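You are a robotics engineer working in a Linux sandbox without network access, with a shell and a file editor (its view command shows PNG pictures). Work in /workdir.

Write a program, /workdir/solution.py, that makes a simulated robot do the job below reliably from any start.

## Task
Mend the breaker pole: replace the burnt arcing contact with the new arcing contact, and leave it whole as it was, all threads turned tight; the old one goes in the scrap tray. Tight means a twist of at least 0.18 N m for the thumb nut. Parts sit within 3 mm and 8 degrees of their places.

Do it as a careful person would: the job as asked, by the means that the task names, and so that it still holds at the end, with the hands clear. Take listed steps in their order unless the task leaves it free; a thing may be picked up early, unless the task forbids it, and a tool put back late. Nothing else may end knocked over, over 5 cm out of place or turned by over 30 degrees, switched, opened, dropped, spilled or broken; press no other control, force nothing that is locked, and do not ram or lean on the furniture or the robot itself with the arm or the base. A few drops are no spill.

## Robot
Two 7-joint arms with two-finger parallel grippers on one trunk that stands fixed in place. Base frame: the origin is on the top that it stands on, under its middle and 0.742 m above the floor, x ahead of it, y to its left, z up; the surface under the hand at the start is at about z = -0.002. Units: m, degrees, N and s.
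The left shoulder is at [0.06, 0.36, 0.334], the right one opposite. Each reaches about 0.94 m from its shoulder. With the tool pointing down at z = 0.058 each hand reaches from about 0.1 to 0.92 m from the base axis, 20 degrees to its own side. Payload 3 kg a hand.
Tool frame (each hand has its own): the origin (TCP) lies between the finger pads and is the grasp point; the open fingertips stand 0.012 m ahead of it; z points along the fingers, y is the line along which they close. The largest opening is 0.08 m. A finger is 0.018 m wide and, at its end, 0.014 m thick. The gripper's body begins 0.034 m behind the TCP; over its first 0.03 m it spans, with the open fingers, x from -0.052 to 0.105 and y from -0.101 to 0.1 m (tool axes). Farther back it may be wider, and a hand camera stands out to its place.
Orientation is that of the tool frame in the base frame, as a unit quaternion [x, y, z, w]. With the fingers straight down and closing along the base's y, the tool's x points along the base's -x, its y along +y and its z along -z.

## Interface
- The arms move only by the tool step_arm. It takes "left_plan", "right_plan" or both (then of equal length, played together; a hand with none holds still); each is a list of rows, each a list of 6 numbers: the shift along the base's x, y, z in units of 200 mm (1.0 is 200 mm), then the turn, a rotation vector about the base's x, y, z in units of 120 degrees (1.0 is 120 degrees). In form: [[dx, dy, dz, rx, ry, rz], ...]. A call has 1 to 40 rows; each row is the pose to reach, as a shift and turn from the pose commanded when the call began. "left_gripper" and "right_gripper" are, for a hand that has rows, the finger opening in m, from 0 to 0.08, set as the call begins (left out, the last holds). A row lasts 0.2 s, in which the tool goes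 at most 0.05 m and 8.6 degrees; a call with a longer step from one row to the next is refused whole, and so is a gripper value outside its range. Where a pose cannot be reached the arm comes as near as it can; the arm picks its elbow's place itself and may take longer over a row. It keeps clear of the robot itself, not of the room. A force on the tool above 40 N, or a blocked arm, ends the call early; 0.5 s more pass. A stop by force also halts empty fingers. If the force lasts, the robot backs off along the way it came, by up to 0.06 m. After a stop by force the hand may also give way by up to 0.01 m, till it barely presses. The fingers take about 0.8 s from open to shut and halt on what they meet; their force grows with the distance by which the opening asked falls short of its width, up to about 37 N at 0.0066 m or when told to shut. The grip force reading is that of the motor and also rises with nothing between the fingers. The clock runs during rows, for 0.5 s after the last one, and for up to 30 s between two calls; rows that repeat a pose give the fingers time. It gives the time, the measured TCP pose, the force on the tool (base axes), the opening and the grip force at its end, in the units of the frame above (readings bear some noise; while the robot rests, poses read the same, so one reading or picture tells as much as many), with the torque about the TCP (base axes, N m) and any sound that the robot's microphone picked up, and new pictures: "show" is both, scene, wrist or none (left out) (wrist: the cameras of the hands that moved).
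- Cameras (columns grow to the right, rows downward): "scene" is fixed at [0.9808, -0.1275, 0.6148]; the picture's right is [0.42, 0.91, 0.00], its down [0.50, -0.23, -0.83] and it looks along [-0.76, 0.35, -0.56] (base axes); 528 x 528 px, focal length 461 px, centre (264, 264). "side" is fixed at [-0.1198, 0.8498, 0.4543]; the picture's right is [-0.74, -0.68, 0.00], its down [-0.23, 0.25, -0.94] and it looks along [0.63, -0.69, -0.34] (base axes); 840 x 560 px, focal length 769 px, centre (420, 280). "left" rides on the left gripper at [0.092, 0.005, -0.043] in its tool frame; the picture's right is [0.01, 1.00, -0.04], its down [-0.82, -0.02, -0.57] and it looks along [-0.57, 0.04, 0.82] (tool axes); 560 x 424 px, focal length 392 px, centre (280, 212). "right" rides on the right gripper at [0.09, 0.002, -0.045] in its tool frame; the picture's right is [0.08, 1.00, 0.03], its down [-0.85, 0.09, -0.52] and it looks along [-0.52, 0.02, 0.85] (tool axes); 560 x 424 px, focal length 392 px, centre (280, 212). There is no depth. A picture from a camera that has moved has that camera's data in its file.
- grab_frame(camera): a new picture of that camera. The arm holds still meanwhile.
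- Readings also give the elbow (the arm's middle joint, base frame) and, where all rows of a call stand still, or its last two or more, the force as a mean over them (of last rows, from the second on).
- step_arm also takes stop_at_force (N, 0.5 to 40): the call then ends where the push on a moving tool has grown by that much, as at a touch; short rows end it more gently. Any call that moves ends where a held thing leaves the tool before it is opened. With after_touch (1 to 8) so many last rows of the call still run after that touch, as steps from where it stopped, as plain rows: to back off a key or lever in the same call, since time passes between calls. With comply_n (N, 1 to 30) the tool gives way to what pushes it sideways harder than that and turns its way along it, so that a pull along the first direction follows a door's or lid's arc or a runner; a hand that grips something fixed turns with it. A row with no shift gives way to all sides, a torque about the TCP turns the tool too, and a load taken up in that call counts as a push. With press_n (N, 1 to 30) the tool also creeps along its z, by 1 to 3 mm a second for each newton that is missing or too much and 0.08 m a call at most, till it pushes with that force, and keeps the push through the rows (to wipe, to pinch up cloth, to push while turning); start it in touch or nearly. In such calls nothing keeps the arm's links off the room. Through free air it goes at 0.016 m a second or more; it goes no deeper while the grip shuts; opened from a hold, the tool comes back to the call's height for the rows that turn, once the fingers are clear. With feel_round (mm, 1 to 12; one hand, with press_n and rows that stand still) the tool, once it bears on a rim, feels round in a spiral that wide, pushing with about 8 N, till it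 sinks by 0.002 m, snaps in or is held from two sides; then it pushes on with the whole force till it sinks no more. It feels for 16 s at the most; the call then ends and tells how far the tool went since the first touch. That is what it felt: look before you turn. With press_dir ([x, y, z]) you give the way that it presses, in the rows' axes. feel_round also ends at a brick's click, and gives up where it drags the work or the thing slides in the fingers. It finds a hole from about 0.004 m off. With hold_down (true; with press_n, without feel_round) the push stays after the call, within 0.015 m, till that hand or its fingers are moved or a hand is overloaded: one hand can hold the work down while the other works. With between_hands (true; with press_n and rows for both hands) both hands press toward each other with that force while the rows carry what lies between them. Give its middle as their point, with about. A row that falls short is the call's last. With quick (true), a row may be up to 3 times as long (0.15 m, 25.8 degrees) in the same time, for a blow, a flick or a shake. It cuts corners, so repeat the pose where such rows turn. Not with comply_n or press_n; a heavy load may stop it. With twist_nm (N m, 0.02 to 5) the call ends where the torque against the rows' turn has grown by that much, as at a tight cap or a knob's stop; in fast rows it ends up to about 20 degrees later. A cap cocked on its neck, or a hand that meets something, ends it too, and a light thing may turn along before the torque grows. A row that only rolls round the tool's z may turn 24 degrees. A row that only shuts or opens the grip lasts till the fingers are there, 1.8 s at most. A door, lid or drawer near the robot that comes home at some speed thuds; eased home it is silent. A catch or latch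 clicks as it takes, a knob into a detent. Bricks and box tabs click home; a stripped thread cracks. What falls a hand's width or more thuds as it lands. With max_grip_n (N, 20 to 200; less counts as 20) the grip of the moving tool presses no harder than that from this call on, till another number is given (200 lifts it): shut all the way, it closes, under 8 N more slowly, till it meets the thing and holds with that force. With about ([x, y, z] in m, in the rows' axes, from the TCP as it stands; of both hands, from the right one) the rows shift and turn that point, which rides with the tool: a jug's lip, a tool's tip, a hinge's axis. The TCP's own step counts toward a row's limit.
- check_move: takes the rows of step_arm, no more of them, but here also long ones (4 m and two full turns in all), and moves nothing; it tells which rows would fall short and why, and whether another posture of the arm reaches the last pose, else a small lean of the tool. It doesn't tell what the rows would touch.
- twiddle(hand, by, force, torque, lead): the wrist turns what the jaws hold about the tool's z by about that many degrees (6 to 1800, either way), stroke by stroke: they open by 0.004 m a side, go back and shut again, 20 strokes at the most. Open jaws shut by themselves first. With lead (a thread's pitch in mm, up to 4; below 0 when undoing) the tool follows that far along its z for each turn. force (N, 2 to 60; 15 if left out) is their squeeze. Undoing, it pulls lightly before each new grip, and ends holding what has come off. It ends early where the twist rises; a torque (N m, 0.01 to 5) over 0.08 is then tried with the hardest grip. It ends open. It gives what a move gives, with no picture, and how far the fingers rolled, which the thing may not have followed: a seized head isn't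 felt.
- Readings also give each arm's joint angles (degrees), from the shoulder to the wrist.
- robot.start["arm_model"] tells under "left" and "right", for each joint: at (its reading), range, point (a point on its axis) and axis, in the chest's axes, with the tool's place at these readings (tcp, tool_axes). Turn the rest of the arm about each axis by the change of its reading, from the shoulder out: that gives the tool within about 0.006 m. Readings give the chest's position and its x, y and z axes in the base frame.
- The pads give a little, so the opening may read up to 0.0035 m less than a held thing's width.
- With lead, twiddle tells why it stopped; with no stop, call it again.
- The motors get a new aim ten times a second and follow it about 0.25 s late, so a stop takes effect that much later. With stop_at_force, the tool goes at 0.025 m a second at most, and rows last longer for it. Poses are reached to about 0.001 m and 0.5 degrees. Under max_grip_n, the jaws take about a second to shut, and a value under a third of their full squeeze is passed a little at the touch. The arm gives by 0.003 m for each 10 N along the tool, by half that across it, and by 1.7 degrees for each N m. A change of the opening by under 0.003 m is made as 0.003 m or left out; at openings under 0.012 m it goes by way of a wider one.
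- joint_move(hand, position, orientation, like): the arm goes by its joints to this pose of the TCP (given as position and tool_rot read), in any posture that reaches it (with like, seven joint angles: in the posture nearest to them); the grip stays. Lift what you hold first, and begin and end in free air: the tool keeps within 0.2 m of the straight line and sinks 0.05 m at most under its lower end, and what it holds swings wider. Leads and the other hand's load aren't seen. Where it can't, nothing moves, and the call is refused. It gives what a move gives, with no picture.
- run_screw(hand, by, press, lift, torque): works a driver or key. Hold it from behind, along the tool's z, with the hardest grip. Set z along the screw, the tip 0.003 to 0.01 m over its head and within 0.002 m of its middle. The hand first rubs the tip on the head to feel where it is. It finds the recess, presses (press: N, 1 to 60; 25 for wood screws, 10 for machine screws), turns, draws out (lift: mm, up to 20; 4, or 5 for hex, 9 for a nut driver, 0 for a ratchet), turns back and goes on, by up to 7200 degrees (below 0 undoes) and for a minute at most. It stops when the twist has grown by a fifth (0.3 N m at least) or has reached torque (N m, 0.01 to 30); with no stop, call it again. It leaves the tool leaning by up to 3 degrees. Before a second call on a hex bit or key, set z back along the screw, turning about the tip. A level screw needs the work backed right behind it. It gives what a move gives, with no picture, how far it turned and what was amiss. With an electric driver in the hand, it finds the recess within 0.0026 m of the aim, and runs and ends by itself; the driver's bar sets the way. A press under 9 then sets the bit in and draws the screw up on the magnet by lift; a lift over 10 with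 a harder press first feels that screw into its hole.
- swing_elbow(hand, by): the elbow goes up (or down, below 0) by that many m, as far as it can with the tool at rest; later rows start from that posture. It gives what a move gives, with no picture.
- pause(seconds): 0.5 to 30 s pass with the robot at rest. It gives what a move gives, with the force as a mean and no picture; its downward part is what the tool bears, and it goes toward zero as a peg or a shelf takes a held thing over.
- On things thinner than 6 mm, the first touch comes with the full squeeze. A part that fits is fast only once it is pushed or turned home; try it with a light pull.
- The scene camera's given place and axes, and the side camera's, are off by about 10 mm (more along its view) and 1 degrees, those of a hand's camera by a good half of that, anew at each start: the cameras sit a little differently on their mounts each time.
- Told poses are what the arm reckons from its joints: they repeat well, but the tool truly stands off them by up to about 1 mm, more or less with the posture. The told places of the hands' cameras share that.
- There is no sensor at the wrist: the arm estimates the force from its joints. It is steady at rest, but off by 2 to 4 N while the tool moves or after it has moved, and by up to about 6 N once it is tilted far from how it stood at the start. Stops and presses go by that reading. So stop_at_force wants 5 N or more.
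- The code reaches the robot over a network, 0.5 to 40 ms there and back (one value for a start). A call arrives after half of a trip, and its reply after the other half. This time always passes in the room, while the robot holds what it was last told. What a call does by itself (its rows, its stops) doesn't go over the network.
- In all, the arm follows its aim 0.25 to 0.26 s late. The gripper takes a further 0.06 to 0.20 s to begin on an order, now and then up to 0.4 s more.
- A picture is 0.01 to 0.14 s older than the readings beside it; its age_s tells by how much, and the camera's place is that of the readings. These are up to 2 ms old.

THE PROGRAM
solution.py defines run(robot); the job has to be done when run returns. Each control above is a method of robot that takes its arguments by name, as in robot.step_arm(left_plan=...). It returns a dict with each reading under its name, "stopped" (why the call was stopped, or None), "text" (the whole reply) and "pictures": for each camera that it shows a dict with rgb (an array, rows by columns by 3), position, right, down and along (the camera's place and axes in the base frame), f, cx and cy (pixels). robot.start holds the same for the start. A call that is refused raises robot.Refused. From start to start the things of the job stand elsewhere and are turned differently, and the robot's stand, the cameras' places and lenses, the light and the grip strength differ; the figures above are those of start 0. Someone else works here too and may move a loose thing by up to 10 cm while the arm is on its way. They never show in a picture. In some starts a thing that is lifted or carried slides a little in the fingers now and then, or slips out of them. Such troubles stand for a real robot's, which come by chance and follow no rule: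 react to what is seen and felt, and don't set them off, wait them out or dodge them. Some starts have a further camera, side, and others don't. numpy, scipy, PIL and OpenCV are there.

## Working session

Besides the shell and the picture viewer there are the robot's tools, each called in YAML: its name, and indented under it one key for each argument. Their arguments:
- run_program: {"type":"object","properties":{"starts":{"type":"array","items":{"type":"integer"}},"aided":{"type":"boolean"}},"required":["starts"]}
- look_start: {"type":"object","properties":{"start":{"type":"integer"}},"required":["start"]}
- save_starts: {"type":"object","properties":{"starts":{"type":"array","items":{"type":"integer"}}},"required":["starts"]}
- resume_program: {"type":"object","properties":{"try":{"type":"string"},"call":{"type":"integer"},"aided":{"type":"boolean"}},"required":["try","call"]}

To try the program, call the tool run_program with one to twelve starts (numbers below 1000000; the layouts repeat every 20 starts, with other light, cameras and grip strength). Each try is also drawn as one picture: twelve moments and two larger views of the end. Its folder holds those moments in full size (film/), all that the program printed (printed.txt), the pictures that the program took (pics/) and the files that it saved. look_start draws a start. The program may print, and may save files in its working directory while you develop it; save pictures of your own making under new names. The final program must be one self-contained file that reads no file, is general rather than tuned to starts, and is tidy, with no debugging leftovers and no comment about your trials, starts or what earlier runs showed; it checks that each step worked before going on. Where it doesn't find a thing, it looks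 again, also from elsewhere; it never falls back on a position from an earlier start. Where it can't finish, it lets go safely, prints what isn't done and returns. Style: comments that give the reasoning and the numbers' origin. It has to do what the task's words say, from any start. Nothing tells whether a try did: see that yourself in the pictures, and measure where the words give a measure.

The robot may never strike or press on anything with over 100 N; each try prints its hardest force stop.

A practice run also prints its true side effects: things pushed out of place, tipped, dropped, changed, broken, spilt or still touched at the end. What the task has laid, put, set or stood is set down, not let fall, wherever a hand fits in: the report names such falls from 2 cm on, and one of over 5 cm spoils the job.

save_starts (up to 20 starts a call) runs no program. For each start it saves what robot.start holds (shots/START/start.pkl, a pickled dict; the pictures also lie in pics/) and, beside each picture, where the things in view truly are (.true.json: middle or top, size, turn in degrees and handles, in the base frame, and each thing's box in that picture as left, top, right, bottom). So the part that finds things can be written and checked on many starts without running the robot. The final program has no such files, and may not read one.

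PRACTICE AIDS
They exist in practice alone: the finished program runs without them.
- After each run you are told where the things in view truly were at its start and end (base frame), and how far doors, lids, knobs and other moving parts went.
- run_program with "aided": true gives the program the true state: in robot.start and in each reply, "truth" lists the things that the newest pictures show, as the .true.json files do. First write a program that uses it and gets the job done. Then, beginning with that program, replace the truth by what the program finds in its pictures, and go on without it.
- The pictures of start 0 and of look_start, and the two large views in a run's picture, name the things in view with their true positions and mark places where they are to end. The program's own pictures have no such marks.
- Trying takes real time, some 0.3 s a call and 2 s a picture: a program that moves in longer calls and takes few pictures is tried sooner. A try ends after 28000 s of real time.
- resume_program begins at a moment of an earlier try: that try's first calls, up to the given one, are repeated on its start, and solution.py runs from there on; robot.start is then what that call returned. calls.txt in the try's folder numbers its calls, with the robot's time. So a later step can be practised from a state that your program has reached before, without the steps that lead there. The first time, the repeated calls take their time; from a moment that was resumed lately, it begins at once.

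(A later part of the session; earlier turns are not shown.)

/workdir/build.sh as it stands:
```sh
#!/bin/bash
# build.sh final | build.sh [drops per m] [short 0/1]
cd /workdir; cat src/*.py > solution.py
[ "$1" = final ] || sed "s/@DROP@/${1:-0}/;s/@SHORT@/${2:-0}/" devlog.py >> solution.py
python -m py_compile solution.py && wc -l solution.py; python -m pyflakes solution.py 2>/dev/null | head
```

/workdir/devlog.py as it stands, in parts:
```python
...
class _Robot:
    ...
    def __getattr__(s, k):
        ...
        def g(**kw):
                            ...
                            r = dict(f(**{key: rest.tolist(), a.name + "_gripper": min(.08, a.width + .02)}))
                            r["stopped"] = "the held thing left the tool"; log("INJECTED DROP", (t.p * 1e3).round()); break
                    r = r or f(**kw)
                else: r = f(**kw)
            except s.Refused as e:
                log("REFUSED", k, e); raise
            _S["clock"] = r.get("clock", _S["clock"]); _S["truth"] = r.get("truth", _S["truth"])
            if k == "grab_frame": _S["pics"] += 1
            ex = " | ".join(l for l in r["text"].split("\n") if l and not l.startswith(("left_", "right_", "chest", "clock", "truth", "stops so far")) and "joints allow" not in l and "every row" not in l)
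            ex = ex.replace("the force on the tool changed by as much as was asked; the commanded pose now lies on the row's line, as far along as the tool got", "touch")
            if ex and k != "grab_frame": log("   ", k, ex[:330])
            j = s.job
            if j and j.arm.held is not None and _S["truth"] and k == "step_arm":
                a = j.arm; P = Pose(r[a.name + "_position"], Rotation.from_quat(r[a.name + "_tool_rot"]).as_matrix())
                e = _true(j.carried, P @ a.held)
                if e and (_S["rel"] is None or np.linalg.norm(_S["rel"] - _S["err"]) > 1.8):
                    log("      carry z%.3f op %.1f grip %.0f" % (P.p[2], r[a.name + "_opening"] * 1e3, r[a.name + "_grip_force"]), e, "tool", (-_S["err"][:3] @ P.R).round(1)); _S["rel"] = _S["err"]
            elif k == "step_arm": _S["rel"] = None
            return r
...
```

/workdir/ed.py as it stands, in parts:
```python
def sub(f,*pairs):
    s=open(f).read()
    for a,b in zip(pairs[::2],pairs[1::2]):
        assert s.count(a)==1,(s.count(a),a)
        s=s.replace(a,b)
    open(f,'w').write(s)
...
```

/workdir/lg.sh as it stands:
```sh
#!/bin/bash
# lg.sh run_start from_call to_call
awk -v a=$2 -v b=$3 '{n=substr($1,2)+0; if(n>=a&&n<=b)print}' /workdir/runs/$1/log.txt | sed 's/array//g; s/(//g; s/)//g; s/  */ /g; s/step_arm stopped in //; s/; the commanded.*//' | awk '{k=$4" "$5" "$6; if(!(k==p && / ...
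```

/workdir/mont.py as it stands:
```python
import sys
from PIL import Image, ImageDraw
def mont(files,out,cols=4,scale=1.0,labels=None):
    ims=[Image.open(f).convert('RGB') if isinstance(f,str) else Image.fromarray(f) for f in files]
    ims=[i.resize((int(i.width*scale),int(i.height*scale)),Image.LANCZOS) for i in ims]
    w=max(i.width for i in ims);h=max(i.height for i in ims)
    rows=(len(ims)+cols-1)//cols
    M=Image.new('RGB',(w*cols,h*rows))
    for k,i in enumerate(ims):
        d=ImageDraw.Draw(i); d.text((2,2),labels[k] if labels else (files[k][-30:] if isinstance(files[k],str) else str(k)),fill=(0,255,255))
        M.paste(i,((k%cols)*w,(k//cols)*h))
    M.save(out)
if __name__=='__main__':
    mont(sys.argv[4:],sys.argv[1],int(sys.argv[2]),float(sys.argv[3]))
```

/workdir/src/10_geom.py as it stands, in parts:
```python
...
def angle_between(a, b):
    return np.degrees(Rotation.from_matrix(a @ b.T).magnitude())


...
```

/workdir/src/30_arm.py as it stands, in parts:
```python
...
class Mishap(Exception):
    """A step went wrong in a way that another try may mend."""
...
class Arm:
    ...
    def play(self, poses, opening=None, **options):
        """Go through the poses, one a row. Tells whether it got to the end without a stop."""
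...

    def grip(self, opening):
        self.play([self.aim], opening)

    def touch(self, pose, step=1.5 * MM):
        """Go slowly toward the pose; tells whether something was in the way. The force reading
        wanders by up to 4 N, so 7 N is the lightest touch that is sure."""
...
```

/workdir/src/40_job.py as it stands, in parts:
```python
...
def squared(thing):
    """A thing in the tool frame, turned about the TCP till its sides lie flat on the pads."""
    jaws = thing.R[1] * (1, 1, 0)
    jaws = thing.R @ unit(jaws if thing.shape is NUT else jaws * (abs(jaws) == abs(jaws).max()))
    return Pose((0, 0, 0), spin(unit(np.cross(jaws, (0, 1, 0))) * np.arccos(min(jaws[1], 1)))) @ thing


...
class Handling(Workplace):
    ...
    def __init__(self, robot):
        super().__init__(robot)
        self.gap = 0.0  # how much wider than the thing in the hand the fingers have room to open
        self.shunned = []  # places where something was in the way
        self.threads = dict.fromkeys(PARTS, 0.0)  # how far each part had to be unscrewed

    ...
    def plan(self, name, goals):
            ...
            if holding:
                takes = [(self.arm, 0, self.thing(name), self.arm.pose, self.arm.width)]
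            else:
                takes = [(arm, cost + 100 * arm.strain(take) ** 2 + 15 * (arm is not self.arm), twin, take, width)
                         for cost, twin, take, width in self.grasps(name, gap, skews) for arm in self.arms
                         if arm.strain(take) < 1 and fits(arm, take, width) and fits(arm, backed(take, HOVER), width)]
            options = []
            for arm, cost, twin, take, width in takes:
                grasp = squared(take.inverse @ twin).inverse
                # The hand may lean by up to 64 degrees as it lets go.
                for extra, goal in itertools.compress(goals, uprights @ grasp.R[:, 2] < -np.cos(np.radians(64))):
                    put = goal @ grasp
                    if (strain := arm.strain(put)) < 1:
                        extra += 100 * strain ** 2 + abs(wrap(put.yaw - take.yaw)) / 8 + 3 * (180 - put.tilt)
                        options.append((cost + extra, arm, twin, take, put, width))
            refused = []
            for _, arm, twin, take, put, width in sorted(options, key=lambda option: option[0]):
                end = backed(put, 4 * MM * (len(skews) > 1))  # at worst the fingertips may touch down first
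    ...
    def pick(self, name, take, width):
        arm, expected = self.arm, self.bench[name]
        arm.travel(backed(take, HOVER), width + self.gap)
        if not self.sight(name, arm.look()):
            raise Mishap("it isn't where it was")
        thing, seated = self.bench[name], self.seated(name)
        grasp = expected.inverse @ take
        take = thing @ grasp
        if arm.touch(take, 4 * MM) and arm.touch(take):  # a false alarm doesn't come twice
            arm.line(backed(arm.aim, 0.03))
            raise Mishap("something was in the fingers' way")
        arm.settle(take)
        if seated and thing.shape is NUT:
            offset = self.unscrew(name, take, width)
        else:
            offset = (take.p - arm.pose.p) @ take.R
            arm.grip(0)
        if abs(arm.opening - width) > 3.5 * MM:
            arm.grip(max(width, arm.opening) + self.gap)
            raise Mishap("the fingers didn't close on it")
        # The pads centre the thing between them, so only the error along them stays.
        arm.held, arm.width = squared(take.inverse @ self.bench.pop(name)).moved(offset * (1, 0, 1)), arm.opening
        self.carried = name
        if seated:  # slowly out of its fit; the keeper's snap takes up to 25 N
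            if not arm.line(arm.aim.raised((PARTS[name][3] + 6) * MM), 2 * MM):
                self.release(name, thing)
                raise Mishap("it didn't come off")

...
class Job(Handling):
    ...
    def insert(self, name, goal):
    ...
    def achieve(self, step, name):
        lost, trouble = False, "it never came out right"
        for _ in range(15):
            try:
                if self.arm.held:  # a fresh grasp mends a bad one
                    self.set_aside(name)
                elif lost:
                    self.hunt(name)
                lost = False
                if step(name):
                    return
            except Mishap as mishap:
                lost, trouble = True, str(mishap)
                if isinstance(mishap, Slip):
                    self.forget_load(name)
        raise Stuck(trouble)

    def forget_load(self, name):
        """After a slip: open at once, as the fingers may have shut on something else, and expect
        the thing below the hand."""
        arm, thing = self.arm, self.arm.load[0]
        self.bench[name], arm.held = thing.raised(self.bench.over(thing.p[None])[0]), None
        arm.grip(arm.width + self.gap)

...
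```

```bash
cd /workdir && sed -n 188,197p runs/020_start34/calls.txt | cut -c1-400; ./lg.sh 020_start34 100 230 200; echo; ./lg.sh 020_start22 340 680 200
```

```text
188 316.7 s step_arm
189 317.8 s step_arm
190 317.8 s grab_frame
191 322.8 s step_arm
192 325.9 s step_arm
193 326.5 s step_arm
194 328.4 s step_arm
195 328.4 s grab_frame
196 328.6 s check_move
197 329.5 s step_arm
[184 309] strokes 44
[186 312] plan 0.1s left nut left 'take yaw -68 tilt 0', 'put', [410., 360., 11.], -68, 0, 0.016
[190 318] 02_held 0.66 [409.6, 359.7, 76.9], -68.2, 0 [-0.11 0.18 -0.38] 0.66 [-0.11 0.18 -0.38]
[190 318] bare 172 0
[192 326] row 13 left hand: touch
[192 326] down [-0.2 0.01 0.74]
[193 326] row 1 left hand: the force on the tool passed its limit at 40 N the readings are from after the stop
[195 328] 03_left_nut 0.00 None 
[195 328] >> hunt left nut
[212 345] 04_left_nut 0.89 [410.5, 359.1, -3.4], -10.0, 0 inspect
[212 345] inspect 3.3s True
[212 345] >> take_off right nut
[216 355] plan 1.7s right nut right 'take yaw 86 tilt 0', 'put', [ 530., -360., 14.], 86, 0, 0.016
[223 365] 07_right_nut 0.94 [ 317. , -121.9, 49.6], 86.5, 0 

[340 590] step_arm head pan, tilt: [-9.6, 65.5]
[341 594] step_arm head pan, tilt: [-9.6, 65.5]
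[342 597] step_arm head pan, tilt: [-9.6, 65.5]
[343 598] step_arm head pan, tilt: [-9.6, 65.5]
[344 598] 14_burnt_contact 1.00 [269.6, -42.5, 24.8], -6.1, 0 
[345 602] step_arm head pan, tilt: [-9.6, 65.5]
[346 603] step_arm head pan, tilt: [-9.6, 65.5]
[347 606] step_arm head pan, tilt: [-9.6, 65.5]
[348 606] check_move left hand would fall short: row 6, 7, 8 row 6: the arm would meet the other arm; short by 0.045 m and 1.0 degrees; another posture of the arm reaches the last pose
[349 606] check_move left hand would fall short: row 6, 7, 8 row 6: the arm would meet the other arm; short by 0.046 m and 1.0 degrees; another posture of the arm reaches the last pose
[350 606] check_move left hand would fall short: row 6, 7, 8 row 6: the arm would meet the other arm; short by 0.045 m and 7.0 degrees; another posture of the arm reaches the last pose
[351 606] check_move left hand would fall short: row 6, 7, 8 row 6: the arm would meet the other arm; short by 0.035 m and 12.0 degrees; another posture of the arm reaches the last pose
[352 606] check_move left hand would fall short: row 6, 7, 8 row 6: the arm would meet the other arm; short by 0.02 m and 7.0 degrees; another posture of the arm reaches the last pose
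[353 606] check_move left hand would fall short: row 6, 7, 8 row 6: the arm would meet the other arm; short by 0.03 m and 16.0 degrees; another posture of the arm reaches the last pose
[354 606] check_move left hand would fall short: row 7, 8, 9 row 7: the arm would meet the other arm; short by 0.021 m and 19.0 degrees; another posture of the arm reaches the last pose
[355 606] check_move left hand would fall short: row 5, 6, 7, 8 row 5: the arm would meet the other arm; short by 0.012 m and 0.0 degrees; another posture of the arm reaches the last pose
[356 606] check_move left hand would fall short: row 6, 7, 8 row 6: the arm would meet the other arm; short by 0.045 m and 1.0 degrees; another posture of the arm reaches the last pose
[357 606] check_move left hand would fall short: row 6 row 6: the arm would meet the other arm; short by 0.035 m and 1.0 degrees; another posture of the arm reaches the last pose
[358 606] check_move left hand would fall short: row 6, 7, 8 row 6: the arm would meet the other arm; short by 0.046 m and 1.0 degrees; another posture of the arm reaches the last pose
[359 606] check_move left hand would fall short: row 6, 7, 8 row 6: the arm would meet the other arm; short by 0.035 m and 6.0 degrees; another posture of the arm reaches the last pose
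[360 606] check_move left hand would fall short: row 6 row 6: the arm would meet the other arm; short by 0.023 m and 4.0 degrees; another posture of the arm reaches the last pose
[361 606] check_move left hand would fall short: row 6, 7 row 6: the arm would meet the other arm; short by 0.046 m and 1.0 degrees; another posture of the arm reaches the last pose
[362 606] check_move left hand would fall short: row 6, 7, 8 row 6: the arm would meet the other arm; short by 0.045 m and 7.0 degrees; another posture of the arm reaches the last pose
[363 606] check_move left hand would fall short: row 6, 7, 8 row 6: the arm would meet the other arm; short by 0.035 m and 12.0 degrees; another posture of the arm reaches the last pose
[364 606] check_move left hand would fall short: row 6, 7, 8 row 6: the arm would meet the other arm; short by 0.045 m and 1.0 degrees; another posture of the arm reaches the last pose
[365 606] check_move left hand would fall short: row 6 row 6: the arm would meet the other arm; short by 0.035 m and 1.0 degrees; another posture of the arm reaches the last pose
[366 606] check_move left hand would fall short: row 6, 7, 8 row 6: the arm would meet the other arm; short by 0.046 m and 1.0 degrees; another posture of the arm reaches the last pose
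[367 606] check_move left hand would fall short: row 6, 7, 8 row 6: the arm would meet the other arm; short by 0.035 m and 6.0 degrees; another posture of the arm reaches the last pose
[368 606] check_move left hand would fall short: row 6 row 6: the arm would meet the other arm; short by 0.023 m and 4.0 degrees; another posture of the arm reaches the last pose
[369 606] check_move left hand would fall short: row 6, 7 row 6: the arm would meet the other arm; short by 0.046 m and 1.0 degrees; another posture of the arm reaches the last pose
[370 606] check_move left hand would fall short: row 6, 7, 8 row 6: the arm would meet the other arm; short by 0.045 m and 7.0 degrees; another posture of the arm reaches the last pose
[371 606] check_move left hand would fall short: row 6, 7, 8 row 6: the arm would meet the other arm; short by 0.035 m and 12.0 degrees; another posture of the arm reaches the last pose
[371 606] plan 2.2s burnt contact left None
[371 606] !! Mishap the tray is out of this arm's reach
[372 606] plan 0.1s burnt contact left 'take yaw -6 tilt 0', 'put', [410., 90., 27.], -6, 0, 0.016
[373 610] step_arm head pan, tilt: [-9.6, 65.5]
[374 612] step_arm head pan, tilt: [-9.6, 65.5]
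[375 614] step_arm head pan, tilt: [-9.6, 65.5]
[376 614] 15_held 0.86 [409.6, 90.1, 70.2], -6.2, 1 [-0.42 -0.98 0.58] 0.86 [-0.42 -0.98 0.58]
[376 614] bare 170 0
[377 618] step_arm head pan, tilt: [-9.6, 65.5]
[378 622] step_arm head pan, tilt: [-9.6, 65.5] | stopped in row 13 left hand: touch
[378 622] down [-0.03 -0.51 0.28]
[379 623] step_arm head pan, tilt: [-9.6, 65.5]
[380 625] step_arm head pan, tilt: [-9.6, 65.5]
[381 625] 16_burnt_contact 0.98 [410.4, 89.5, -10.2], -5.9, 0 
[381 625] >> scrap burnt contact
[382 625] check_move left hand would fall short: row 13, 14 row 13: the arm would meet the other arm; short by 0.024 m and 0.0 degrees; another posture of the arm reaches the last pose
[383 625] check_move left hand would fall short: row 13, 14 row 13: the arm would meet the other arm; short by 0.036 m and 0.0 degrees; another posture of the arm reaches the last pose
[384 625] check_move left hand would fall short: row 13, 14 row 13: the arm would meet the other arm; short by 0.033 m and 3.0 degrees; another posture of the arm reaches the last pose
[385 625] check_move left hand would fall short: row 13 row 13: the arm would meet the other arm; short by 0.024 m and 0.0 degrees; another posture of the arm reaches the last pose
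[386 625] plan 1.4s burnt contact left 'take yaw -6 tilt 0', 'put', [ 288., -273., 41.], -2, 0, 0.016
[387 627] step_arm head pan, tilt: [-9.6, 65.5]
[388 628] step_arm head pan, tilt: [-9.6, 65.5]
[389 629] step_arm head pan, tilt: [-9.6, 65.5]
[390 629] 17_burnt_contact 0.99 [410.7, 89.9, -10.2], -5.9, 0 
[391 633] step_arm head pan, tilt: [-9.6, 65.5]
[392 634] step_arm head pan, tilt: [-9.6, 65.5]
[393 635] step_arm head pan, tilt: [-9.6, 65.5]
[394 636] step_arm head pan, tilt: [-9.6, 65.5]
[395 637] step_arm head pan, tilt: [-9.6, 65.5]
[396 638] step_arm head pan, tilt: [-9.6, 65.5]
[397 638] check_move left hand would fall short: row 7, 8 row 7: the arm would meet the other arm; short by 0.034 m and 0.0 degrees; another posture of the arm reaches the last pose
[398 638] check_move left hand would fall short: row 7 row 7: the arm would meet the other arm; short by 0.024 m and 0.0 degrees; another posture of the arm reaches the last pose
[399 638] check_move left hand would fall short: row 7, 8 row 7: the arm would meet the other arm; short by 0.047 m and 0.0 degrees; another posture of the arm reaches the last pose
[400 638] check_move left hand would fall short: row 7, 8 row 7: the arm would meet the other arm; short by 0.036 m and 4.0 degrees; another posture of the arm reaches the last pose
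[401 638] check_move left hand would fall short: row 7 row 7: the arm would meet the other arm; short by 0.022 m and 2.0 degrees; another posture of the arm reaches the last pose
[402 638] check_move left hand would fall short: row 6, 7, 8 row 6: the arm would meet the other arm; short by 0.012 m and 0.0 degrees; another posture of the arm reaches the last pose
[403 638] check_move left hand would fall short: row 7, 8 row 7: the arm would meet the other arm; short by 0.048 m and 5.0 degrees; another posture of the arm reaches the last pose
[404 638] check_move left hand would fall short: row 7, 8 row 7: the arm would meet the other arm; short by 0.048 m and 10.0 degrees; another posture of the arm reaches the last pose
[405 638] check_move left hand would fall short: row 7, 8 row 7: the arm would meet the other arm; short by 0.034 m and 0.0 degrees; another posture of the arm reaches the last pose
[406 638] check_move left hand would fall short: row 7 row 7: the arm would meet the other arm; short by 0.024 m and 0.0 degrees; another posture of the arm reaches the last pose
[407 638] check_move left hand would fall short: row 7, 8 row 7: the arm would meet the other arm; short by 0.047 m and 0.0 degrees; another posture of the arm reaches the last pose
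[408 638] check_move left hand would fall short: row 7, 8 row 7: the arm would meet the other arm; short by 0.036 m and 4.0 degrees; another posture of the arm reaches the last pose
[409 638] check_move left hand would fall short: row 7 row 7: the arm would meet the other arm; short by 0.022 m and 2.0 degrees; another posture of the arm reaches the last pose
[410 638] check_move left hand would fall short: row 6, 7, 8 row 6: the arm would meet the other arm; short by 0.012 m and 0.0 degrees; another posture of the arm reaches the last pose
[411 638] check_move left hand would fall short: row 7, 8 row 7: the arm would meet the other arm; short by 0.048 m and 5.0 degrees; another posture of the arm reaches the last pose
[412 638] check_move left hand would fall short: row 7, 8 row 7: the arm would meet the other arm; short by 0.048 m and 10.0 degrees; another posture of the arm reaches the last pose
[413 638] check_move left hand would fall short: row 7, 8 row 7: the arm would meet the other arm; short by 0.034 m and 0.0 degrees; another posture of the arm reaches the last pose
[414 638] check_move left hand would fall short: row 7 row 7: the arm would meet the other arm; short by 0.024 m and 0.0 degrees; another posture of the arm reaches the last pose
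[415 638] check_move left hand would fall short: row 7, 8 row 7: the arm would meet the other arm; short by 0.047 m and 0.0 degrees; another posture of the arm reaches the last pose
[416 638] check_move left hand would fall short: row 7, 8 row 7: the arm would meet the other arm; short by 0.036 m and 4.0 degrees; another posture of the arm reaches the last pose
[417 638] check_move left hand would fall short: row 7 row 7: the arm would meet the other arm; short by 0.022 m and 2.0 degrees; another posture of the arm reaches the last pose
[418 638] check_move left hand would fall short: row 6, 7, 8 row 6: the arm would meet the other arm; short by 0.012 m and 0.0 degrees; another posture of the arm reaches the last pose
[419 638] check_move left hand would fall short: row 7, 8 row 7: the arm would meet the other arm; short by 0.048 m and 5.0 degrees; another posture of the arm reaches the last pose
[420 638] check_move left hand would fall short: row 7, 8 row 7: the arm would meet the other arm; short by 0.048 m and 10.0 degrees; another posture of the arm reaches the last pose
[420 638] plan 2.6s burnt contact left None
[420 638] !! Mishap the tray is out of this arm's reach
[421 638] plan 0.0s burnt contact left 'take yaw -6 tilt 1', 'put', [410., 90., 37.], -6, 0, 0.016
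[422 643] step_arm head pan, tilt: [-9.6, 65.5]
[423 644] step_arm head pan, tilt: [-9.6, 65.5]
[424 645] step_arm head pan, tilt: [-9.6, 65.5]
[425 645] 18_held 0.97 [408.3, 90.1, 70.7], -5.8, 1 [ 1.02 -0.88 0.95] 0.97 [ 1.02 -0.88 0.95]
[425 645] bare 170 0
[426 650] step_arm head pan, tilt: [-9.6, 65.5]
[427 653] step_arm head pan, tilt: [-9.6, 65.5] | stopped in row 13 left hand: touch
[427 653] down [0.17 0.01 0.66]
[428 654] step_arm head pan, tilt: [-9.6, 65.5]
[429 656] step_arm head pan, tilt: [-9.6, 65.5]
[430 656] 19_burnt_contact 0.95 [411.1, 90. , -10.2], -6.2, 0 
[430 656] >> scrap burnt contact
[431 656] check_move left hand would fall short: row 13, 14 row 13: the arm would meet the other arm; short by 0.024 m and 0.0 degrees; another posture of the arm reaches the last pose
[432 656] check_move left hand would fall short: row 13, 14 row 13: the arm would meet the other arm; short by 0.036 m and 0.0 degrees; another posture of the arm reaches the last pose
[433 656] check_move left hand would fall short: row 13, 14 row 13: the arm would meet the other arm; short by 0.033 m and 3.0 degrees; another posture of the arm reaches the last pose
[434 656] check_move left hand would fall short: row 13 row 13: the arm would meet the other arm; short by 0.024 m and 0.0 degrees; another posture of the arm reaches the last pose
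[435 656] plan 1.5s burnt contact left 'take yaw -6 tilt 0', 'put', [ 288., -273., 41.], -2, 0, 0.016
[436 659] step_arm head pan, tilt: [-9.6, 65.5]
[437 660] step_arm head pan, tilt: [-9.6, 65.5]
[438 661] step_arm head pan, tilt: [-9.6, 65.5]
[439 661] 20_burnt_contact 0.99 [411.4, 90.1, -10.2], -6.0, 0 
[440 665] step_arm head pan, tilt: [-9.6, 65.5]
[441 666] step_arm head pan, tilt: [-9.6, 65.5]
[442 666] check_move left hand would fall short: row 7, 8 row 7: the arm would meet the other arm; short by 0.036 m and 0.0 degrees; another posture of the arm reaches the last pose
[443 666] check_move left hand would fall short: row 7 row 7: the arm would meet the other arm; short by 0.024 m and 0.0 degrees; another posture of the arm reaches the last pose
[444 666] check_move left hand would fall short: row 7, 8 row 7: the arm would meet the other arm; short by 0.048 m and 0.0 degrees; another posture of the arm reaches the last pose
[445 666] check_move left hand would fall short: row 7, 8 row 7: the arm would meet the other arm; short by 0.034 m and 4.0 degrees; another posture of the arm reaches the last pose
[446 666] check_move left hand would fall short: row 6, 7, 8 row 6: the arm would meet the other arm; short by 0.012 m and 1.0 degrees; another posture of the arm reaches the last pose
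< truncated lines 143-191 >
...e arm reaches the last pose
[491 696] check_move left hand would fall short: row 7, 8 row 7: the arm would meet the other arm; short by 0.047 m and 0.0 degrees; another posture of the arm reaches the last pose
[492 696] check_move left hand would fall short: row 7, 8 row 7: the arm would meet the other arm; short by 0.036 m and 4.0 degrees; another posture of the arm reaches the last pose
[493 696] check_move left hand would fall short: row 7 row 7: the arm would meet the other arm; short by 0.024 m and 3.0 degrees; another posture of the arm reaches the last pose
[494 696] check_move left hand would fall short: row 6, 7, 8 row 6: the arm would meet the other arm; short by 0.012 m and 0.0 degrees; another posture of the arm reaches the last pose
[495 696] check_move left hand would fall short: row 7, 8 row 7: the arm would meet the other arm; short by 0.048 m and 5.0 degrees; another posture of the arm reaches the last pose
[496 696] check_move left hand would fall short: row 7, 8 row 7: the arm would meet the other arm; short by 0.036 m and 8.0 degrees; another posture of the arm reaches the last pose
[497 696] check_move left hand would fall short: row 7, 8 row 7: the arm would meet the other arm; short by 0.034 m and 0.0 degrees; another posture of the arm reaches the last pose
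[498 696] check_move left hand would fall short: row 7 row 7: the arm would meet the other arm; short by 0.024 m and 0.0 degrees; another posture of the arm reaches the last pose
[499 696] check_move left hand would fall short: row 7, 8 row 7: the arm would meet the other arm; short by 0.047 m and 0.0 degrees; another posture of the arm reaches the last pose
[500 696] check_move left hand would fall short: row 7, 8 row 7: the arm would meet the other arm; short by 0.036 m and 4.0 degrees; another posture of the arm reaches the last pose
[501 696] check_move left hand would fall short: row 7 row 7: the arm would meet the other arm; short by 0.024 m and 3.0 degrees; another posture of the arm reaches the last pose
[502 696] check_move left hand would fall short: row 6, 7, 8 row 6: the arm would meet the other arm; short by 0.012 m and 0.0 degrees; another posture of the arm reaches the last pose
[503 696] check_move left hand would fall short: row 7, 8 row 7: the arm would meet the other arm; short by 0.048 m and 5.0 degrees; another posture of the arm reaches the last pose
[504 696] check_move left hand would fall short: row 7, 8 row 7: the arm would meet the other arm; short by 0.036 m and 8.0 degrees; another posture of the arm reaches the last pose
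[505 696] check_move left hand would fall short: row 7, 8 row 7: the arm would meet the other arm; short by 0.034 m and 0.0 degrees; another posture of the arm reaches the last pose
[506 696] check_move left hand would fall short: row 7 row 7: the arm would meet the other arm; short by 0.024 m and 0.0 degrees; another posture of the arm reaches the last pose
[507 696] check_move left hand would fall short: row 7, 8 row 7: the arm would meet the other arm; short by 0.047 m and 0.0 degrees; another posture of the arm reaches the last pose
[508 696] check_move left hand would fall short: row 7, 8 row 7: the arm would meet the other arm; short by 0.036 m and 4.0 degrees; another posture of the arm reaches the last pose
[509 696] check_move left hand would fall short: row 7 row 7: the arm would meet the other arm; short by 0.024 m and 3.0 degrees; another posture of the arm reaches the last pose
[510 696] check_move left hand would fall short: row 6, 7, 8 row 6: the arm would meet the other arm; short by 0.012 m and 0.0 degrees; another posture of the arm reaches the last pose
[511 696] check_move left hand would fall short: row 7, 8 row 7: the arm would meet the other arm; short by 0.048 m and 5.0 degrees; another posture of the arm reaches the last pose
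[512 696] check_move left hand would fall short: row 7, 8 row 7: the arm would meet the other arm; short by 0.036 m and 8.0 degrees; another posture of the arm reaches the last pose
[512 696] plan 2.7s burnt contact left None
[512 696] !! Mishap the tray is out of this arm's reach
[513 696] plan 0.0s burnt contact left 'take yaw -6 tilt 0', 'put', [410., 90., 37.], -6, 0, 0.016
[514 701] step_arm head pan, tilt: [-9.6, 65.5]
[515 702] step_arm head pan, tilt: [-9.6, 65.5]
[516 703] step_arm head pan, tilt: [-9.6, 65.5]
[517 703] 24_held 0.90 [410.7, 89.3, 70.9], -6.0, 1 [-0.25 -0.4 -1.04] 0.9 [-0.25 -0.4 -1.04]
[517 703] bare 170 0
[518 708] step_arm head pan, tilt: [-9.6, 65.5]
[519 712] step_arm head pan, tilt: [-9.6, 65.5] | stopped in row 14 left hand: touch
[519 712] down [-0.07 0.1 0.1 ]
[520 713] step_arm head pan, tilt: [-9.6, 65.5]
[521 715] step_arm head pan, tilt: [-9.6, 65.5]
[522 715] 25_burnt_contact 0.96 [410. , 90. , -10.2], -6.0, 0 
[522 715] >> scrap burnt contact
[523 715] check_move left hand would fall short: row 13, 14 row 13: the arm would meet the other arm; short by 0.022 m and 0.0 degrees; another posture of the arm reaches the last pose
[524 715] check_move left hand would fall short: row 13, 14 row 13: the arm would meet the other arm; short by 0.036 m and 0.0 degrees; another posture of the arm reaches the last pose
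[525 715] check_move left hand would fall short: row 13, 14 row 13: the arm would meet the other arm; short by 0.033 m and 3.0 degrees; another posture of the arm reaches the last pose
[526 715] check_move left hand would fall short: row 13 row 13: the arm would meet the other arm; short by 0.022 m and 0.0 degrees; another posture of the arm reaches the last pose
[527 715] check_move left hand would fall short: row 13 row 13: the arm would meet the other arm; short by 0.012 m and 0.0 degrees; another posture of the arm reaches the last pose
[528 715] check_move left hand would fall short: row 13, 14 row 13: the arm would meet the other arm; short by 0.036 m and 0.0 degrees; another posture of the arm reaches the last pose
[529 715] plan 1.6s burnt contact left 'take yaw -6 tilt 20', 'put', [ 276., -296., 31.], -2, 20, 0.016
[530 718] step_arm head pan, tilt: [-9.6, 65.5]
[531 719] step_arm head pan, tilt: [-9.6, 65.5]
[532 720] step_arm head pan, tilt: [-9.6, 65.5]
[533 721] step_arm head pan, tilt: [-9.6, 65.5]
[534 721] 26_burnt_contact 0.91 [409.4, 90.1, -10.2], -5.8, 0 
[535 725] step_arm head pan, tilt: [-9.6, 65.5]
[536 726] step_arm head pan, tilt: [-9.6, 65.5]
[537 727] step_arm head pan, tilt: [-9.6, 65.5]
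[538 728] step_arm head pan, tilt: [-9.6, 65.5]
[539 729] step_arm head pan, tilt: [-9.6, 65.5]
[540 730] step_arm head pan, tilt: [-9.6, 65.5]
[541 730] plan 0.1s burnt contact left 'take yaw -6 tilt 20', 'put', [ 276., -296., 32.], -2, 20, 0.016
[542 731] step_arm head pan, tilt: [-9.6, 65.5]
[543 735] step_arm head pan, tilt: [-9.6, 65.5]
[544 736] step_arm head pan, tilt: [-9.6, 65.5]
[545 736] 27_held 0.85 [ 276.4, -295.2, 74.6], -2.8, 2 [ 0.42 -1.51 -1.67] 0.85 [ 0.42 -1.51 -1.67]
[545 736] 28_tray 1.00 [ 270.6, -295.3, -10.2], -2.0, 0 
[546 741] step_arm head pan, tilt: [-9.6, 65.5]
[547 745] step_arm head pan, tilt: [-9.6, 65.5] | stopped in row 14 left hand: touch
[547 745] down [ 0.03 -0.44 -0.21]
[548 746] step_arm head pan, tilt: [-9.6, 65.5]
[549 748] step_arm head pan, tilt: [-9.6, 65.5]
[550 748] 29_burnt_contact 0.91 [ 276.1, -295.7, -6.3], -2.9, 0 
[551 748] 30_tray 1.00 [ 276.6, -295.4, -10.2], -1.9, 0 
[551 748] >> put_on new contact
[552 748] plan 0.7s new contact left 'take yaw 5 tilt 0', 'put', [270., -42., 62.], -6, 0, 0.016
[553 750] step_arm head pan, tilt: [-9.6, 65.5]
[554 754] step_arm head pan, tilt: [-9.6, 65.5]
[555 755] step_arm head pan, tilt: [-9.6, 65.5]
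[556 755] 31_new_contact 0.94 [327.3, 150.9, -10.2], 4.6, 0 
[557 759] step_arm head pan, tilt: [-9.6, 65.5]
[558 760] step_arm head pan, tilt: [-9.6, 65.5]
[559 761] step_arm head pan, tilt: [-9.6, 65.5]
[560 762] step_arm head pan, tilt: [-9.6, 65.5]
[561 763] step_arm head pan, tilt: [-9.6, 65.5]
[562 764] step_arm head pan, tilt: [-9.6, 65.5]
[563 765] step_arm head pan, tilt: [-9.6, 65.5]
[564 768] step_arm head pan, tilt: [-9.6, 65.5]
[565 769] step_arm head pan, tilt: [-9.6, 65.5]
[566 769] 32_held 0.87 [271.1, -42.5, 80.4], -5.7, 2 [ 0.51 -1.01 -2.37] 0.87 [ 0.51 -1.01 -2.37]
[566 769] pole [ 0.04 -0.69 0. ] 0.24
[567 772] step_arm head pan, tilt: [-9.6, 65.5]
[568 773] step_arm head pan, tilt: [-9.6, 65.5]
[569 777] step_arm head pan, tilt: [-9.6, 65.5] | stopped in row 17 left hand: touch
[569 777] insert [ 0.21 -0.67 0.1 ] 0.05
[570 780] step_arm head pan, tilt: [-9.6, 65.5]
[570 780] press 0 [-6.3 7.1 28.9] False
[571 782] step_arm head pan, tilt: [-9.6, 65.5]
[572 782] step_arm head pan, tilt: [-9.6, 65.5]
[573 784] step_arm head pan, tilt: [-9.6, 65.5]
[574 784] 33_new_contact 0.97 [269.5, -42.8, 24.4], -5.8, 0 
[574 784] home [-0.09 -0.58 -0.1 ] True
[574 784] >> put_on keeper
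[575 786] step_arm head pan, tilt: [-9.6, 65.5]
[576 791] step_arm head pan, tilt: [-9.6, 65.5]
[577 793] step_arm head pan, tilt: [-9.6, 65.5]
[578 794] step_arm head pan, tilt: [-9.6, 65.5]
[579 794] plan 0.7s keeper right 'take yaw 39 tilt 0', 'put', [270., -42., 53.], -6, 0, 0.016
[580 795] step_arm head pan, tilt: [-9.6, 65.5]
[581 799] step_arm head pan, tilt: [-9.6, 65.5]
[582 800] step_arm head pan, tilt: [-9.6, 65.5]
[583 802] step_arm head pan, tilt: [-9.6, 65.5]
[584 802] 34_keeper 1.00 [ 440. , -419.6, -10.1], 39.2, 0 
[585 806] step_arm head pan, tilt: [-9.6, 65.5]
[586 807] step_arm head pan, tilt: [-9.6, 65.5]
[587 808] step_arm head pan, tilt: [-9.6, 65.5]
[588 809] step_arm head pan, tilt: [-9.6, 65.5]
[589 810] step_arm head pan, tilt: [-9.6, 65.5]
[590 812] step_arm head pan, tilt: [-9.6, 65.5]
[591 813] step_arm head pan, tilt: [-9.6, 65.5]
[592 817] step_arm head pan, tilt: [-9.6, 65.5]
[593 818] step_arm head pan, tilt: [-9.6, 65.5]
[594 818] 35_held 1.00 [269.9, -41.6, 93.2], -5.7, 0 [-0.47 -0.37 -0.08] 1.0 [-0.47 -0.37 -0.08]
[594 818] pole [ 0.41 0.01 -0. ] 0.01
[595 821] step_arm head pan, tilt: [-9.6, 65.5]
[596 822] step_arm head pan, tilt: [-9.6, 65.5]
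[597 822] step_arm head pan, tilt: [-9.6, 65.5]
[598 827] step_arm head pan, tilt: [-9.6, 65.5]
[599 829] step_arm head pan, tilt: [-9.6, 65.5] | stopped in row 9 right hand: touch
[599 829] insert [0.11 0.11 1.11] 0.05
[600 833] step_arm head pan, tilt: [-9.6, 65.5] | heard: snap
[600 833] press 0 [ -3. -10. 29.1] True
[601 834] step_arm head pan, tilt: [-9.6, 65.5]
[602 835] step_arm head pan, tilt: [-9.6, 65.5]
[603 837] step_arm head pan, tilt: [-9.6, 65.5]
[604 837] 36_keeper 1.00 [269.4, -42.4, 38.4], -5.7, 0 
[604 837] home [-0.06 -0.03 0.27] True
[604 837] >> put_on hood
[605 837] plan 0.7s hood right 'take yaw -6 tilt 0', 'put', [269., -42., 84.], -6, 0, 0.016
[606 839] step_arm head pan, tilt: [-9.6, 65.5]
[607 840] step_arm head pan, tilt: [-9.6, 65.5]
[608 840] step_arm head pan, tilt: [-9.6, 65.5]
[609 842] step_arm head pan, tilt: [-9.6, 65.5]
[610 844] step_arm head pan, tilt: [-9.6, 65.5]
[611 844] 37_hood 0.98 [200.5, 120.5, -10. ], -5.5, 0 
[612 848] step_arm head pan, tilt: [-9.6, 65.5]
[613 849] step_arm head pan, tilt: [-9.6, 65.5]
[614 850] step_arm head pan, tilt: [-9.6, 65.5]
[615 851] step_arm head pan, tilt: [-9.6, 65.5]
[616 852] step_arm head pan, tilt: [-9.6, 65.5]
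[617 853] step_arm head pan, tilt: [-9.6, 65.5]
[618 854] step_arm head pan, tilt: [-9.6, 65.5] | stopped in row 3 right hand: the held thing left the tool
[618 854] !! Slip it slipped out of the fingers
[619 856] step_arm head pan, tilt: [-9.6, 65.5]
[619 856] >> hunt hood
[621 857] step_arm head pan, tilt: [-9.6, 65.5]
[622 858] step_arm head pan, tilt: [-9.6, 65.5]
[623 858] step_arm head pan, tilt: [-9.6, 65.5]
[624 860] step_arm head pan, tilt: [-9.6, 65.5]
[625 861] step_arm head pan, tilt: [-9.6, 65.5]
[628 862] step_arm head pan, tilt: [-9.6, 65.5]
[629 865] step_arm head pan, tilt: [-9.6, 65.5]
[630 866] step_arm head pan, tilt: [-9.6, 65.5]
[633 867] step_arm head pan, tilt: [-9.6, 65.5]
[634 871] step_arm head pan, tilt: [-9.6, 65.5]
[635 872] step_arm head pan, tilt: [-9.6, 65.5]
[636 872] 38_hood 0.75 [200.2, 123.3, -10.1], -5.9, 0 inspect
[636 872] inspect 22.5s True
[636 872] >> put_on hood
[637 872] plan 0.7s hood right 'take yaw -6 tilt 0', 'put', [269., -42., 84.], -6, 0, 0.016
[638 895] step_arm head pan, tilt: [-9.6, 65.5]
[639 896] step_arm head pan, tilt: [-9.6, 65.5]
[640 897] step_arm head pan, tilt: [-9.6, 65.5]
[641 902] step_arm head pan, tilt: [-9.6, 65.5]
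[642 904] step_arm head pan, tilt: [-9.6, 65.5]
[643 906] step_arm head pan, tilt: [-9.6, 65.5]
[644 906] 41_hood 1.00 [200.5, 123.4, -10.1], -6.0, 0 
[645 910] step_arm head pan, tilt: [-9.6, 65.5]
[646 910] step_arm head pan, tilt: [-9.6, 65.5]
[647 912] step_arm head pan, tilt: [-9.6, 65.5]
[648 913] step_arm head pan, tilt: [-9.6, 65.5]
[649 914] step_arm head pan, tilt: [-9.6, 65.5]
[650 917] step_arm head pan, tilt: [-9.6, 65.5]
[651 918] step_arm head pan, tilt: [-9.6, 65.5]
[652 918] 42_held 0.98 [269.2, -42.4, 93.8], -6.0, 0 [ 0.18 -0.49 -0.11] 0.98 [ 0.18 -0.49 -0.11]
[652 918] pole [ 0.35 -0.15 -0. ] -0.04
[653 921] step_arm head pan, tilt: [-9.6, 65.5]
[654 925] step_arm head pan, tilt: [-9.6, 65.5]
[655 927] step_arm head pan, tilt: [-9.6, 65.5] | stopped in row 3 right hand: touch
[655 927] insert [ 0.26 -0.28 -0.39] -0.18
[656 928] step_arm head pan, tilt: [-9.6, 65.5]
[657 930] step_arm head pan, tilt: [-9.6, 65.5]
[658 930] 43_hood 1.00 [269.5, -42.5, 38.2], -5.9, 0 
[658 930] home [ 0.05 -0.17 0.06] True
[658 930] >> put_on right nut
[659 930] plan 1.4s right nut right 'take yaw 97 tilt 0', 'put', [ 263., -108., 63.], 84, 0, 0.016
[660 932] step_arm head pan, tilt: [-9.6, 65.5]
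[661 933] step_arm head pan, tilt: [-9.6, 65.5]
[662 934] step_arm head pan, tilt: [-9.6, 65.5]
[663 937] step_arm head pan, tilt: [-9.6, 65.5]
[664 938] step_arm head pan, tilt: [-9.6, 65.5]
[665 940] step_arm head pan, tilt: [-9.6, 65.5]
[666 940] 44_right_nut 0.99 [312.5, 242. , -10.1], 86.9, 0 
[667 944] step_arm head pan, tilt: [-9.6, 65.5]
[668 945] step_arm head pan, tilt: [-9.6, 65.5]
[669 946] step_arm head pan, tilt: [-9.6, 65.5]
[670 948] step_arm head pan, tilt: [-9.6, 65.5]
[671 951] step_arm head pan, tilt: [-9.6, 65.5]
[672 952] step_arm head pan, tilt: [-9.6, 65.5]
[673 952] 45_held 0.99 [ 262.5, -108.2, 104.7], 84.3, 1 [0.42 0.62 0.69] 0.99 [0.42 0.62 0.69]
[673 952] pole [-0.08 0.38 0. ] -0.16
[674 956] step_arm head pan, tilt: [-9.6, 65.5]
[675 957] step_arm head pan, tilt: [-9.6, 65.5]
[676 958] step_arm head pan, tilt: [-9.6, 65.5]
[677 958] step_arm head pan, tilt: [-9.6, 65.5]
[678 959] step_arm head pan, tilt: [-9.6, 65.5]
[679 963] step_arm head pan, tilt: [-9.6, 65.5] | stopped in row 13 right hand: touch
[679 963] insert [-0.02 0.4 0.56] 0.1
[680 964] step_arm head pan, tilt: [-9.6, 65.5]
```

```bash
cd /workdir && python mont.py /tmp/m.png 3 0.8 runs/020_start34/02_held.png runs/020_start34/03_left_nut.png runs/020_start34/04_left_nut.png runs/020_start30/29_new_contact.png runs/020_start30/36_keeper.png runs/020_start30/45_left_nut.png
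```

```text
(no output)
```

View /tmp/m.png

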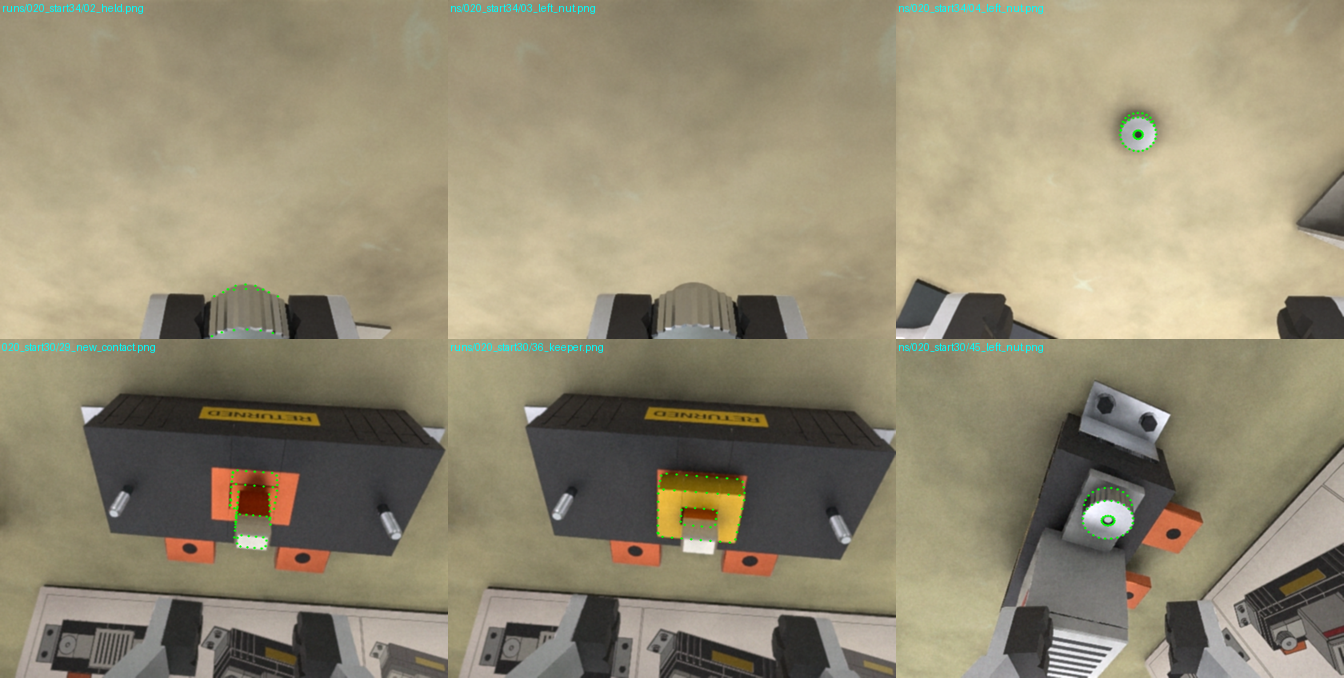

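```bash
cd /workdir && cp solution.py v/sol_020.py && cat > solution.py <<'E'
def run(robot):
    def show(r): print({k: r.get(k) for k in ("left_position","left_ft_force","left_opening","left_grip_force","stopped")})
    show(robot.start)
    show(robot.step_arm(left_plan=[[0]*6], left_gripper=0.0395))
    show(robot.step_arm(left_plan=[[0]*6]))
    show(robot.step_arm(left_plan=[[0]*6], left_gripper=0.0395))
E
```

```text
(no output)
```

resume_program:
  try: "020_start34"
  call: 192

```text
start 34: the program ran to its end; ended at 328 s after 3 calls; force stops 1, the hardest at 40 N; side effects: none; picture: runs/021_start34/film.png
truly, at the start (base frame, m): arcing contact middle [0.23, 0.137, 0.019], turned -32.0 degrees; arc hood middle [0.321, -0.059, 0.073], turned -94.0 degrees; thumb nut middle [0.325, 0.005, 0.057], turned -94.0 degrees; thumb nut middle [0.317, -0.122, 0.057], turned -94.0 degrees; pole scrap top [0.337, -0.306, 0.0], turned -89.0 degrees; leaflet middle [0.54, 0.012, 0.128], turned -81.0 degrees; scrap tray middle [0.337, -0.306, 0.012], turned -89.0 degrees
truly, at the end (base frame, m): arcing contact middle [0.23, 0.137, 0.019], turned -32.0 degrees; arc hood middle [0.321, -0.059, 0.073], turned -94.0 degrees; thumb nut middle [0.41, 0.359, 0.004], turned 7.0 degrees; thumb nut middle [0.317, -0.122, 0.057], turned -94.0 degrees; pole scrap top [0.337, -0.306, 0.0], turned -89.0 degrees; leaflet middle [0.54, 0.012, 0.128], turned -81.0 degrees
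{'left_position': [0.4098, 0.36, 0.0121], 'left_ft_force': [-2.1, 1.5, 2.1], 'left_opening': 0.0241, 'left_grip_force': 35.3, 'stopped': "stopped in row 13 (left hand): the force on the tool changed by as much as was asked; the commanded pose now lies on the row's line, as far along as the tool got"}
{'left_position': [0.41, 0.3602, 0.0113], 'left_ft_force': [-1.7, 0.6, 1.4], 'left_opening': 0.04, 'left_grip_force': 0.0, 'stopped': 'stopped in row 1 (left hand): the force on the tool passed its limit at 40 N (the readings are from after the stop); the commanded pose is now the measured one'}
{'left_position': [0.41, 0.3602, 0.0112], 'left_ft_force': [-1.6, 0.6, 1.5], 'left_opening': 0.0244, 'left_grip_force': 1.5, 'stopped': None}
{'left_position': [0.41, 0.3602, 0.0111], 'left_ft_force': [-1.9, 0.5, 1.4], 'left_opening': 0.0392, 'left_grip_force': 0.0, 'stopped': None}
```

```bash
cd /workdir && cat ed.py && cat > /tmp/e.py <<'E'
import sys; sys.path.insert(0,'/workdir')
from ed import *
sub(A,'''    def grip(self, opening):
        self.play([self.aim], opening)
''','''    def grip(self, opening):
        """A stop by force takes back the order to the fingers, so it is given till a call runs through."""
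        if not any(self.play([self.aim], opening) for _ in range(4)):
            raise Mishap("the fingers are stopped each time")
''')
sub(J,'''        self.threads = dict.fromkeys''','''        self.taken = None  # the arm and tool pose of the grasp in use
        self.failed = []  # the grasps of this step that led nowhere
        self.threads = dict.fromkeys''',
'''                grasp = squared(take.inverse @ twin).inverse
''','''                cost += 100 * sum(arm is by and angle_between(take.R, pose.R) < 10 for by, pose in self.failed)
                grasp = squared(take.inverse @ twin).inverse
''',
'''        take = thing @ grasp
''','''        take = thing @ grasp
        self.taken = arm, take
''',
'''        lost, trouble = False, "it never came out right"
''','''        lost, trouble, self.failed = False, "it never came out right", []
''',
'''            try:
                if self.arm.held:  # a fresh''','''            self.taken = None
            try:
                if self.arm.held:  # a fresh''',
'''                    self.forget_load(name)
''','''                    self.forget_load(name)
                elif self.taken:
                    self.failed.append(self.taken)
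''')
sub('/workdir/devlog.py','"stops so far"))','"stops so far", "head pan"))')
sub('/workdir/devlog.py','if ex and k != "grab_frame"','if ex and k not in ("grab_frame", "check_move")')
E
python /tmp/e.py && ./build.sh 1.2 1
```

```text
def sub(f,*pairs):
    s=open(f).read()
    for a,b in zip(pairs[::2],pairs[1::2]):
        assert s.count(a)==1,(s.count(a),a)
        s=s.replace(a,b)
    open(f,'w').write(s)
def cut(f,a,b,new):
    s=open(f).read();i=s.index(a);j=s.index(b,i+1) if b else len(s)
    open(f,'w').write(s[:i]+new+s[j:])
G,S,A,J=['/workdir/src/'+n for n in('10_geom.py','20_shapes.py','30_arm.py','40_job.py')]
1569 solution.py
```

```bash
cd /workdir && for d in runs/020_start*; do echo -n "${d#runs/020_}: "; grep "strokes\|twist [0-9]\|>> put_on .* nut" $d/log.txt | awk '{if($3=="twist")printf "%s ", $5; else if($3=="strokes")printf "s%s ", $4; else printf "| "}'; echo; done; ./lg.sh 020_start38 690 740 230
```

```text
start20: s43 s43 | 1 2 3 | 1 0 1 2 3 
start21: s26 s36 | 0 1 0 1 2 3 | 1 0 0 0 0 0 0 0 0 0 0 1 2 3 
start22: s36 s31 | 0 0 0 1 0 0 0 1 2 3 | 0 0 0 1 2 3 
start23: s35 s35 | 1 2 3 | 1 2 3 
start26: s37 s36 s0 | 0 0 0 0 1 2 3 | 0 0 0 1 2 3 
start29: s38 s38 | 1 2 3 | 1 2 3 
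start30: s41 s42 | 0 0 0 0 0 0 0 0 1 2 0 1 2 3 | 0 0 0 0 0 0 0 0 0 0 1 0 1 2 3 
start34: s44 s44 | 1 2 3 | 1 2 3 
start35: s37 s27 | 0 0 0 0 0 0 1 0 0 0 0 1 2 3 | 0 1 2 3 
start37: s46 s40 | 0 0 0 0 0 0 0 0 0 1 2 3 | | 0 0 0 0 1 2 3 
start38: s33 s43 | 0 0 0 0 1 2 3 | 0 0 0 0 0 0 0 0 1 0 0 1 0 0 1 2 3 
start39: s35 s49 | 1 0 1 2 3 | 0 0 0 0 0 0 0 0 0 0 0 0 0 0 0 1 2 3 
[692 1168] twist 40 0
[695 1174] row 7 left hand: the torque grew by the amount asked
[696 1175] twist 41 1
[699 1181] twist 42 0
[702 1187] twist 43 0
[705 1193] row 10 left hand: the torque grew by the amount asked
[706 1194] twist 44 1
[709 1200] twist 45 0
[712 1206] twist 46 0
[715 1210] row 4 left hand: the torque grew by the amount asked
[716 1212] twist 47 1
[719 1216] row 8 left hand: the torque grew by the amount asked
[720 1218] twist 48 2
[723 1222] row 2 left hand: the torque grew by the amount asked
[724 1223] twist 49 3
[728 1228] 32_left_nut 0.95 [360.2, 154.7, 50.4], -86.7, 0 
[728 1228] home [-0.04 0.07 0.31] True
```

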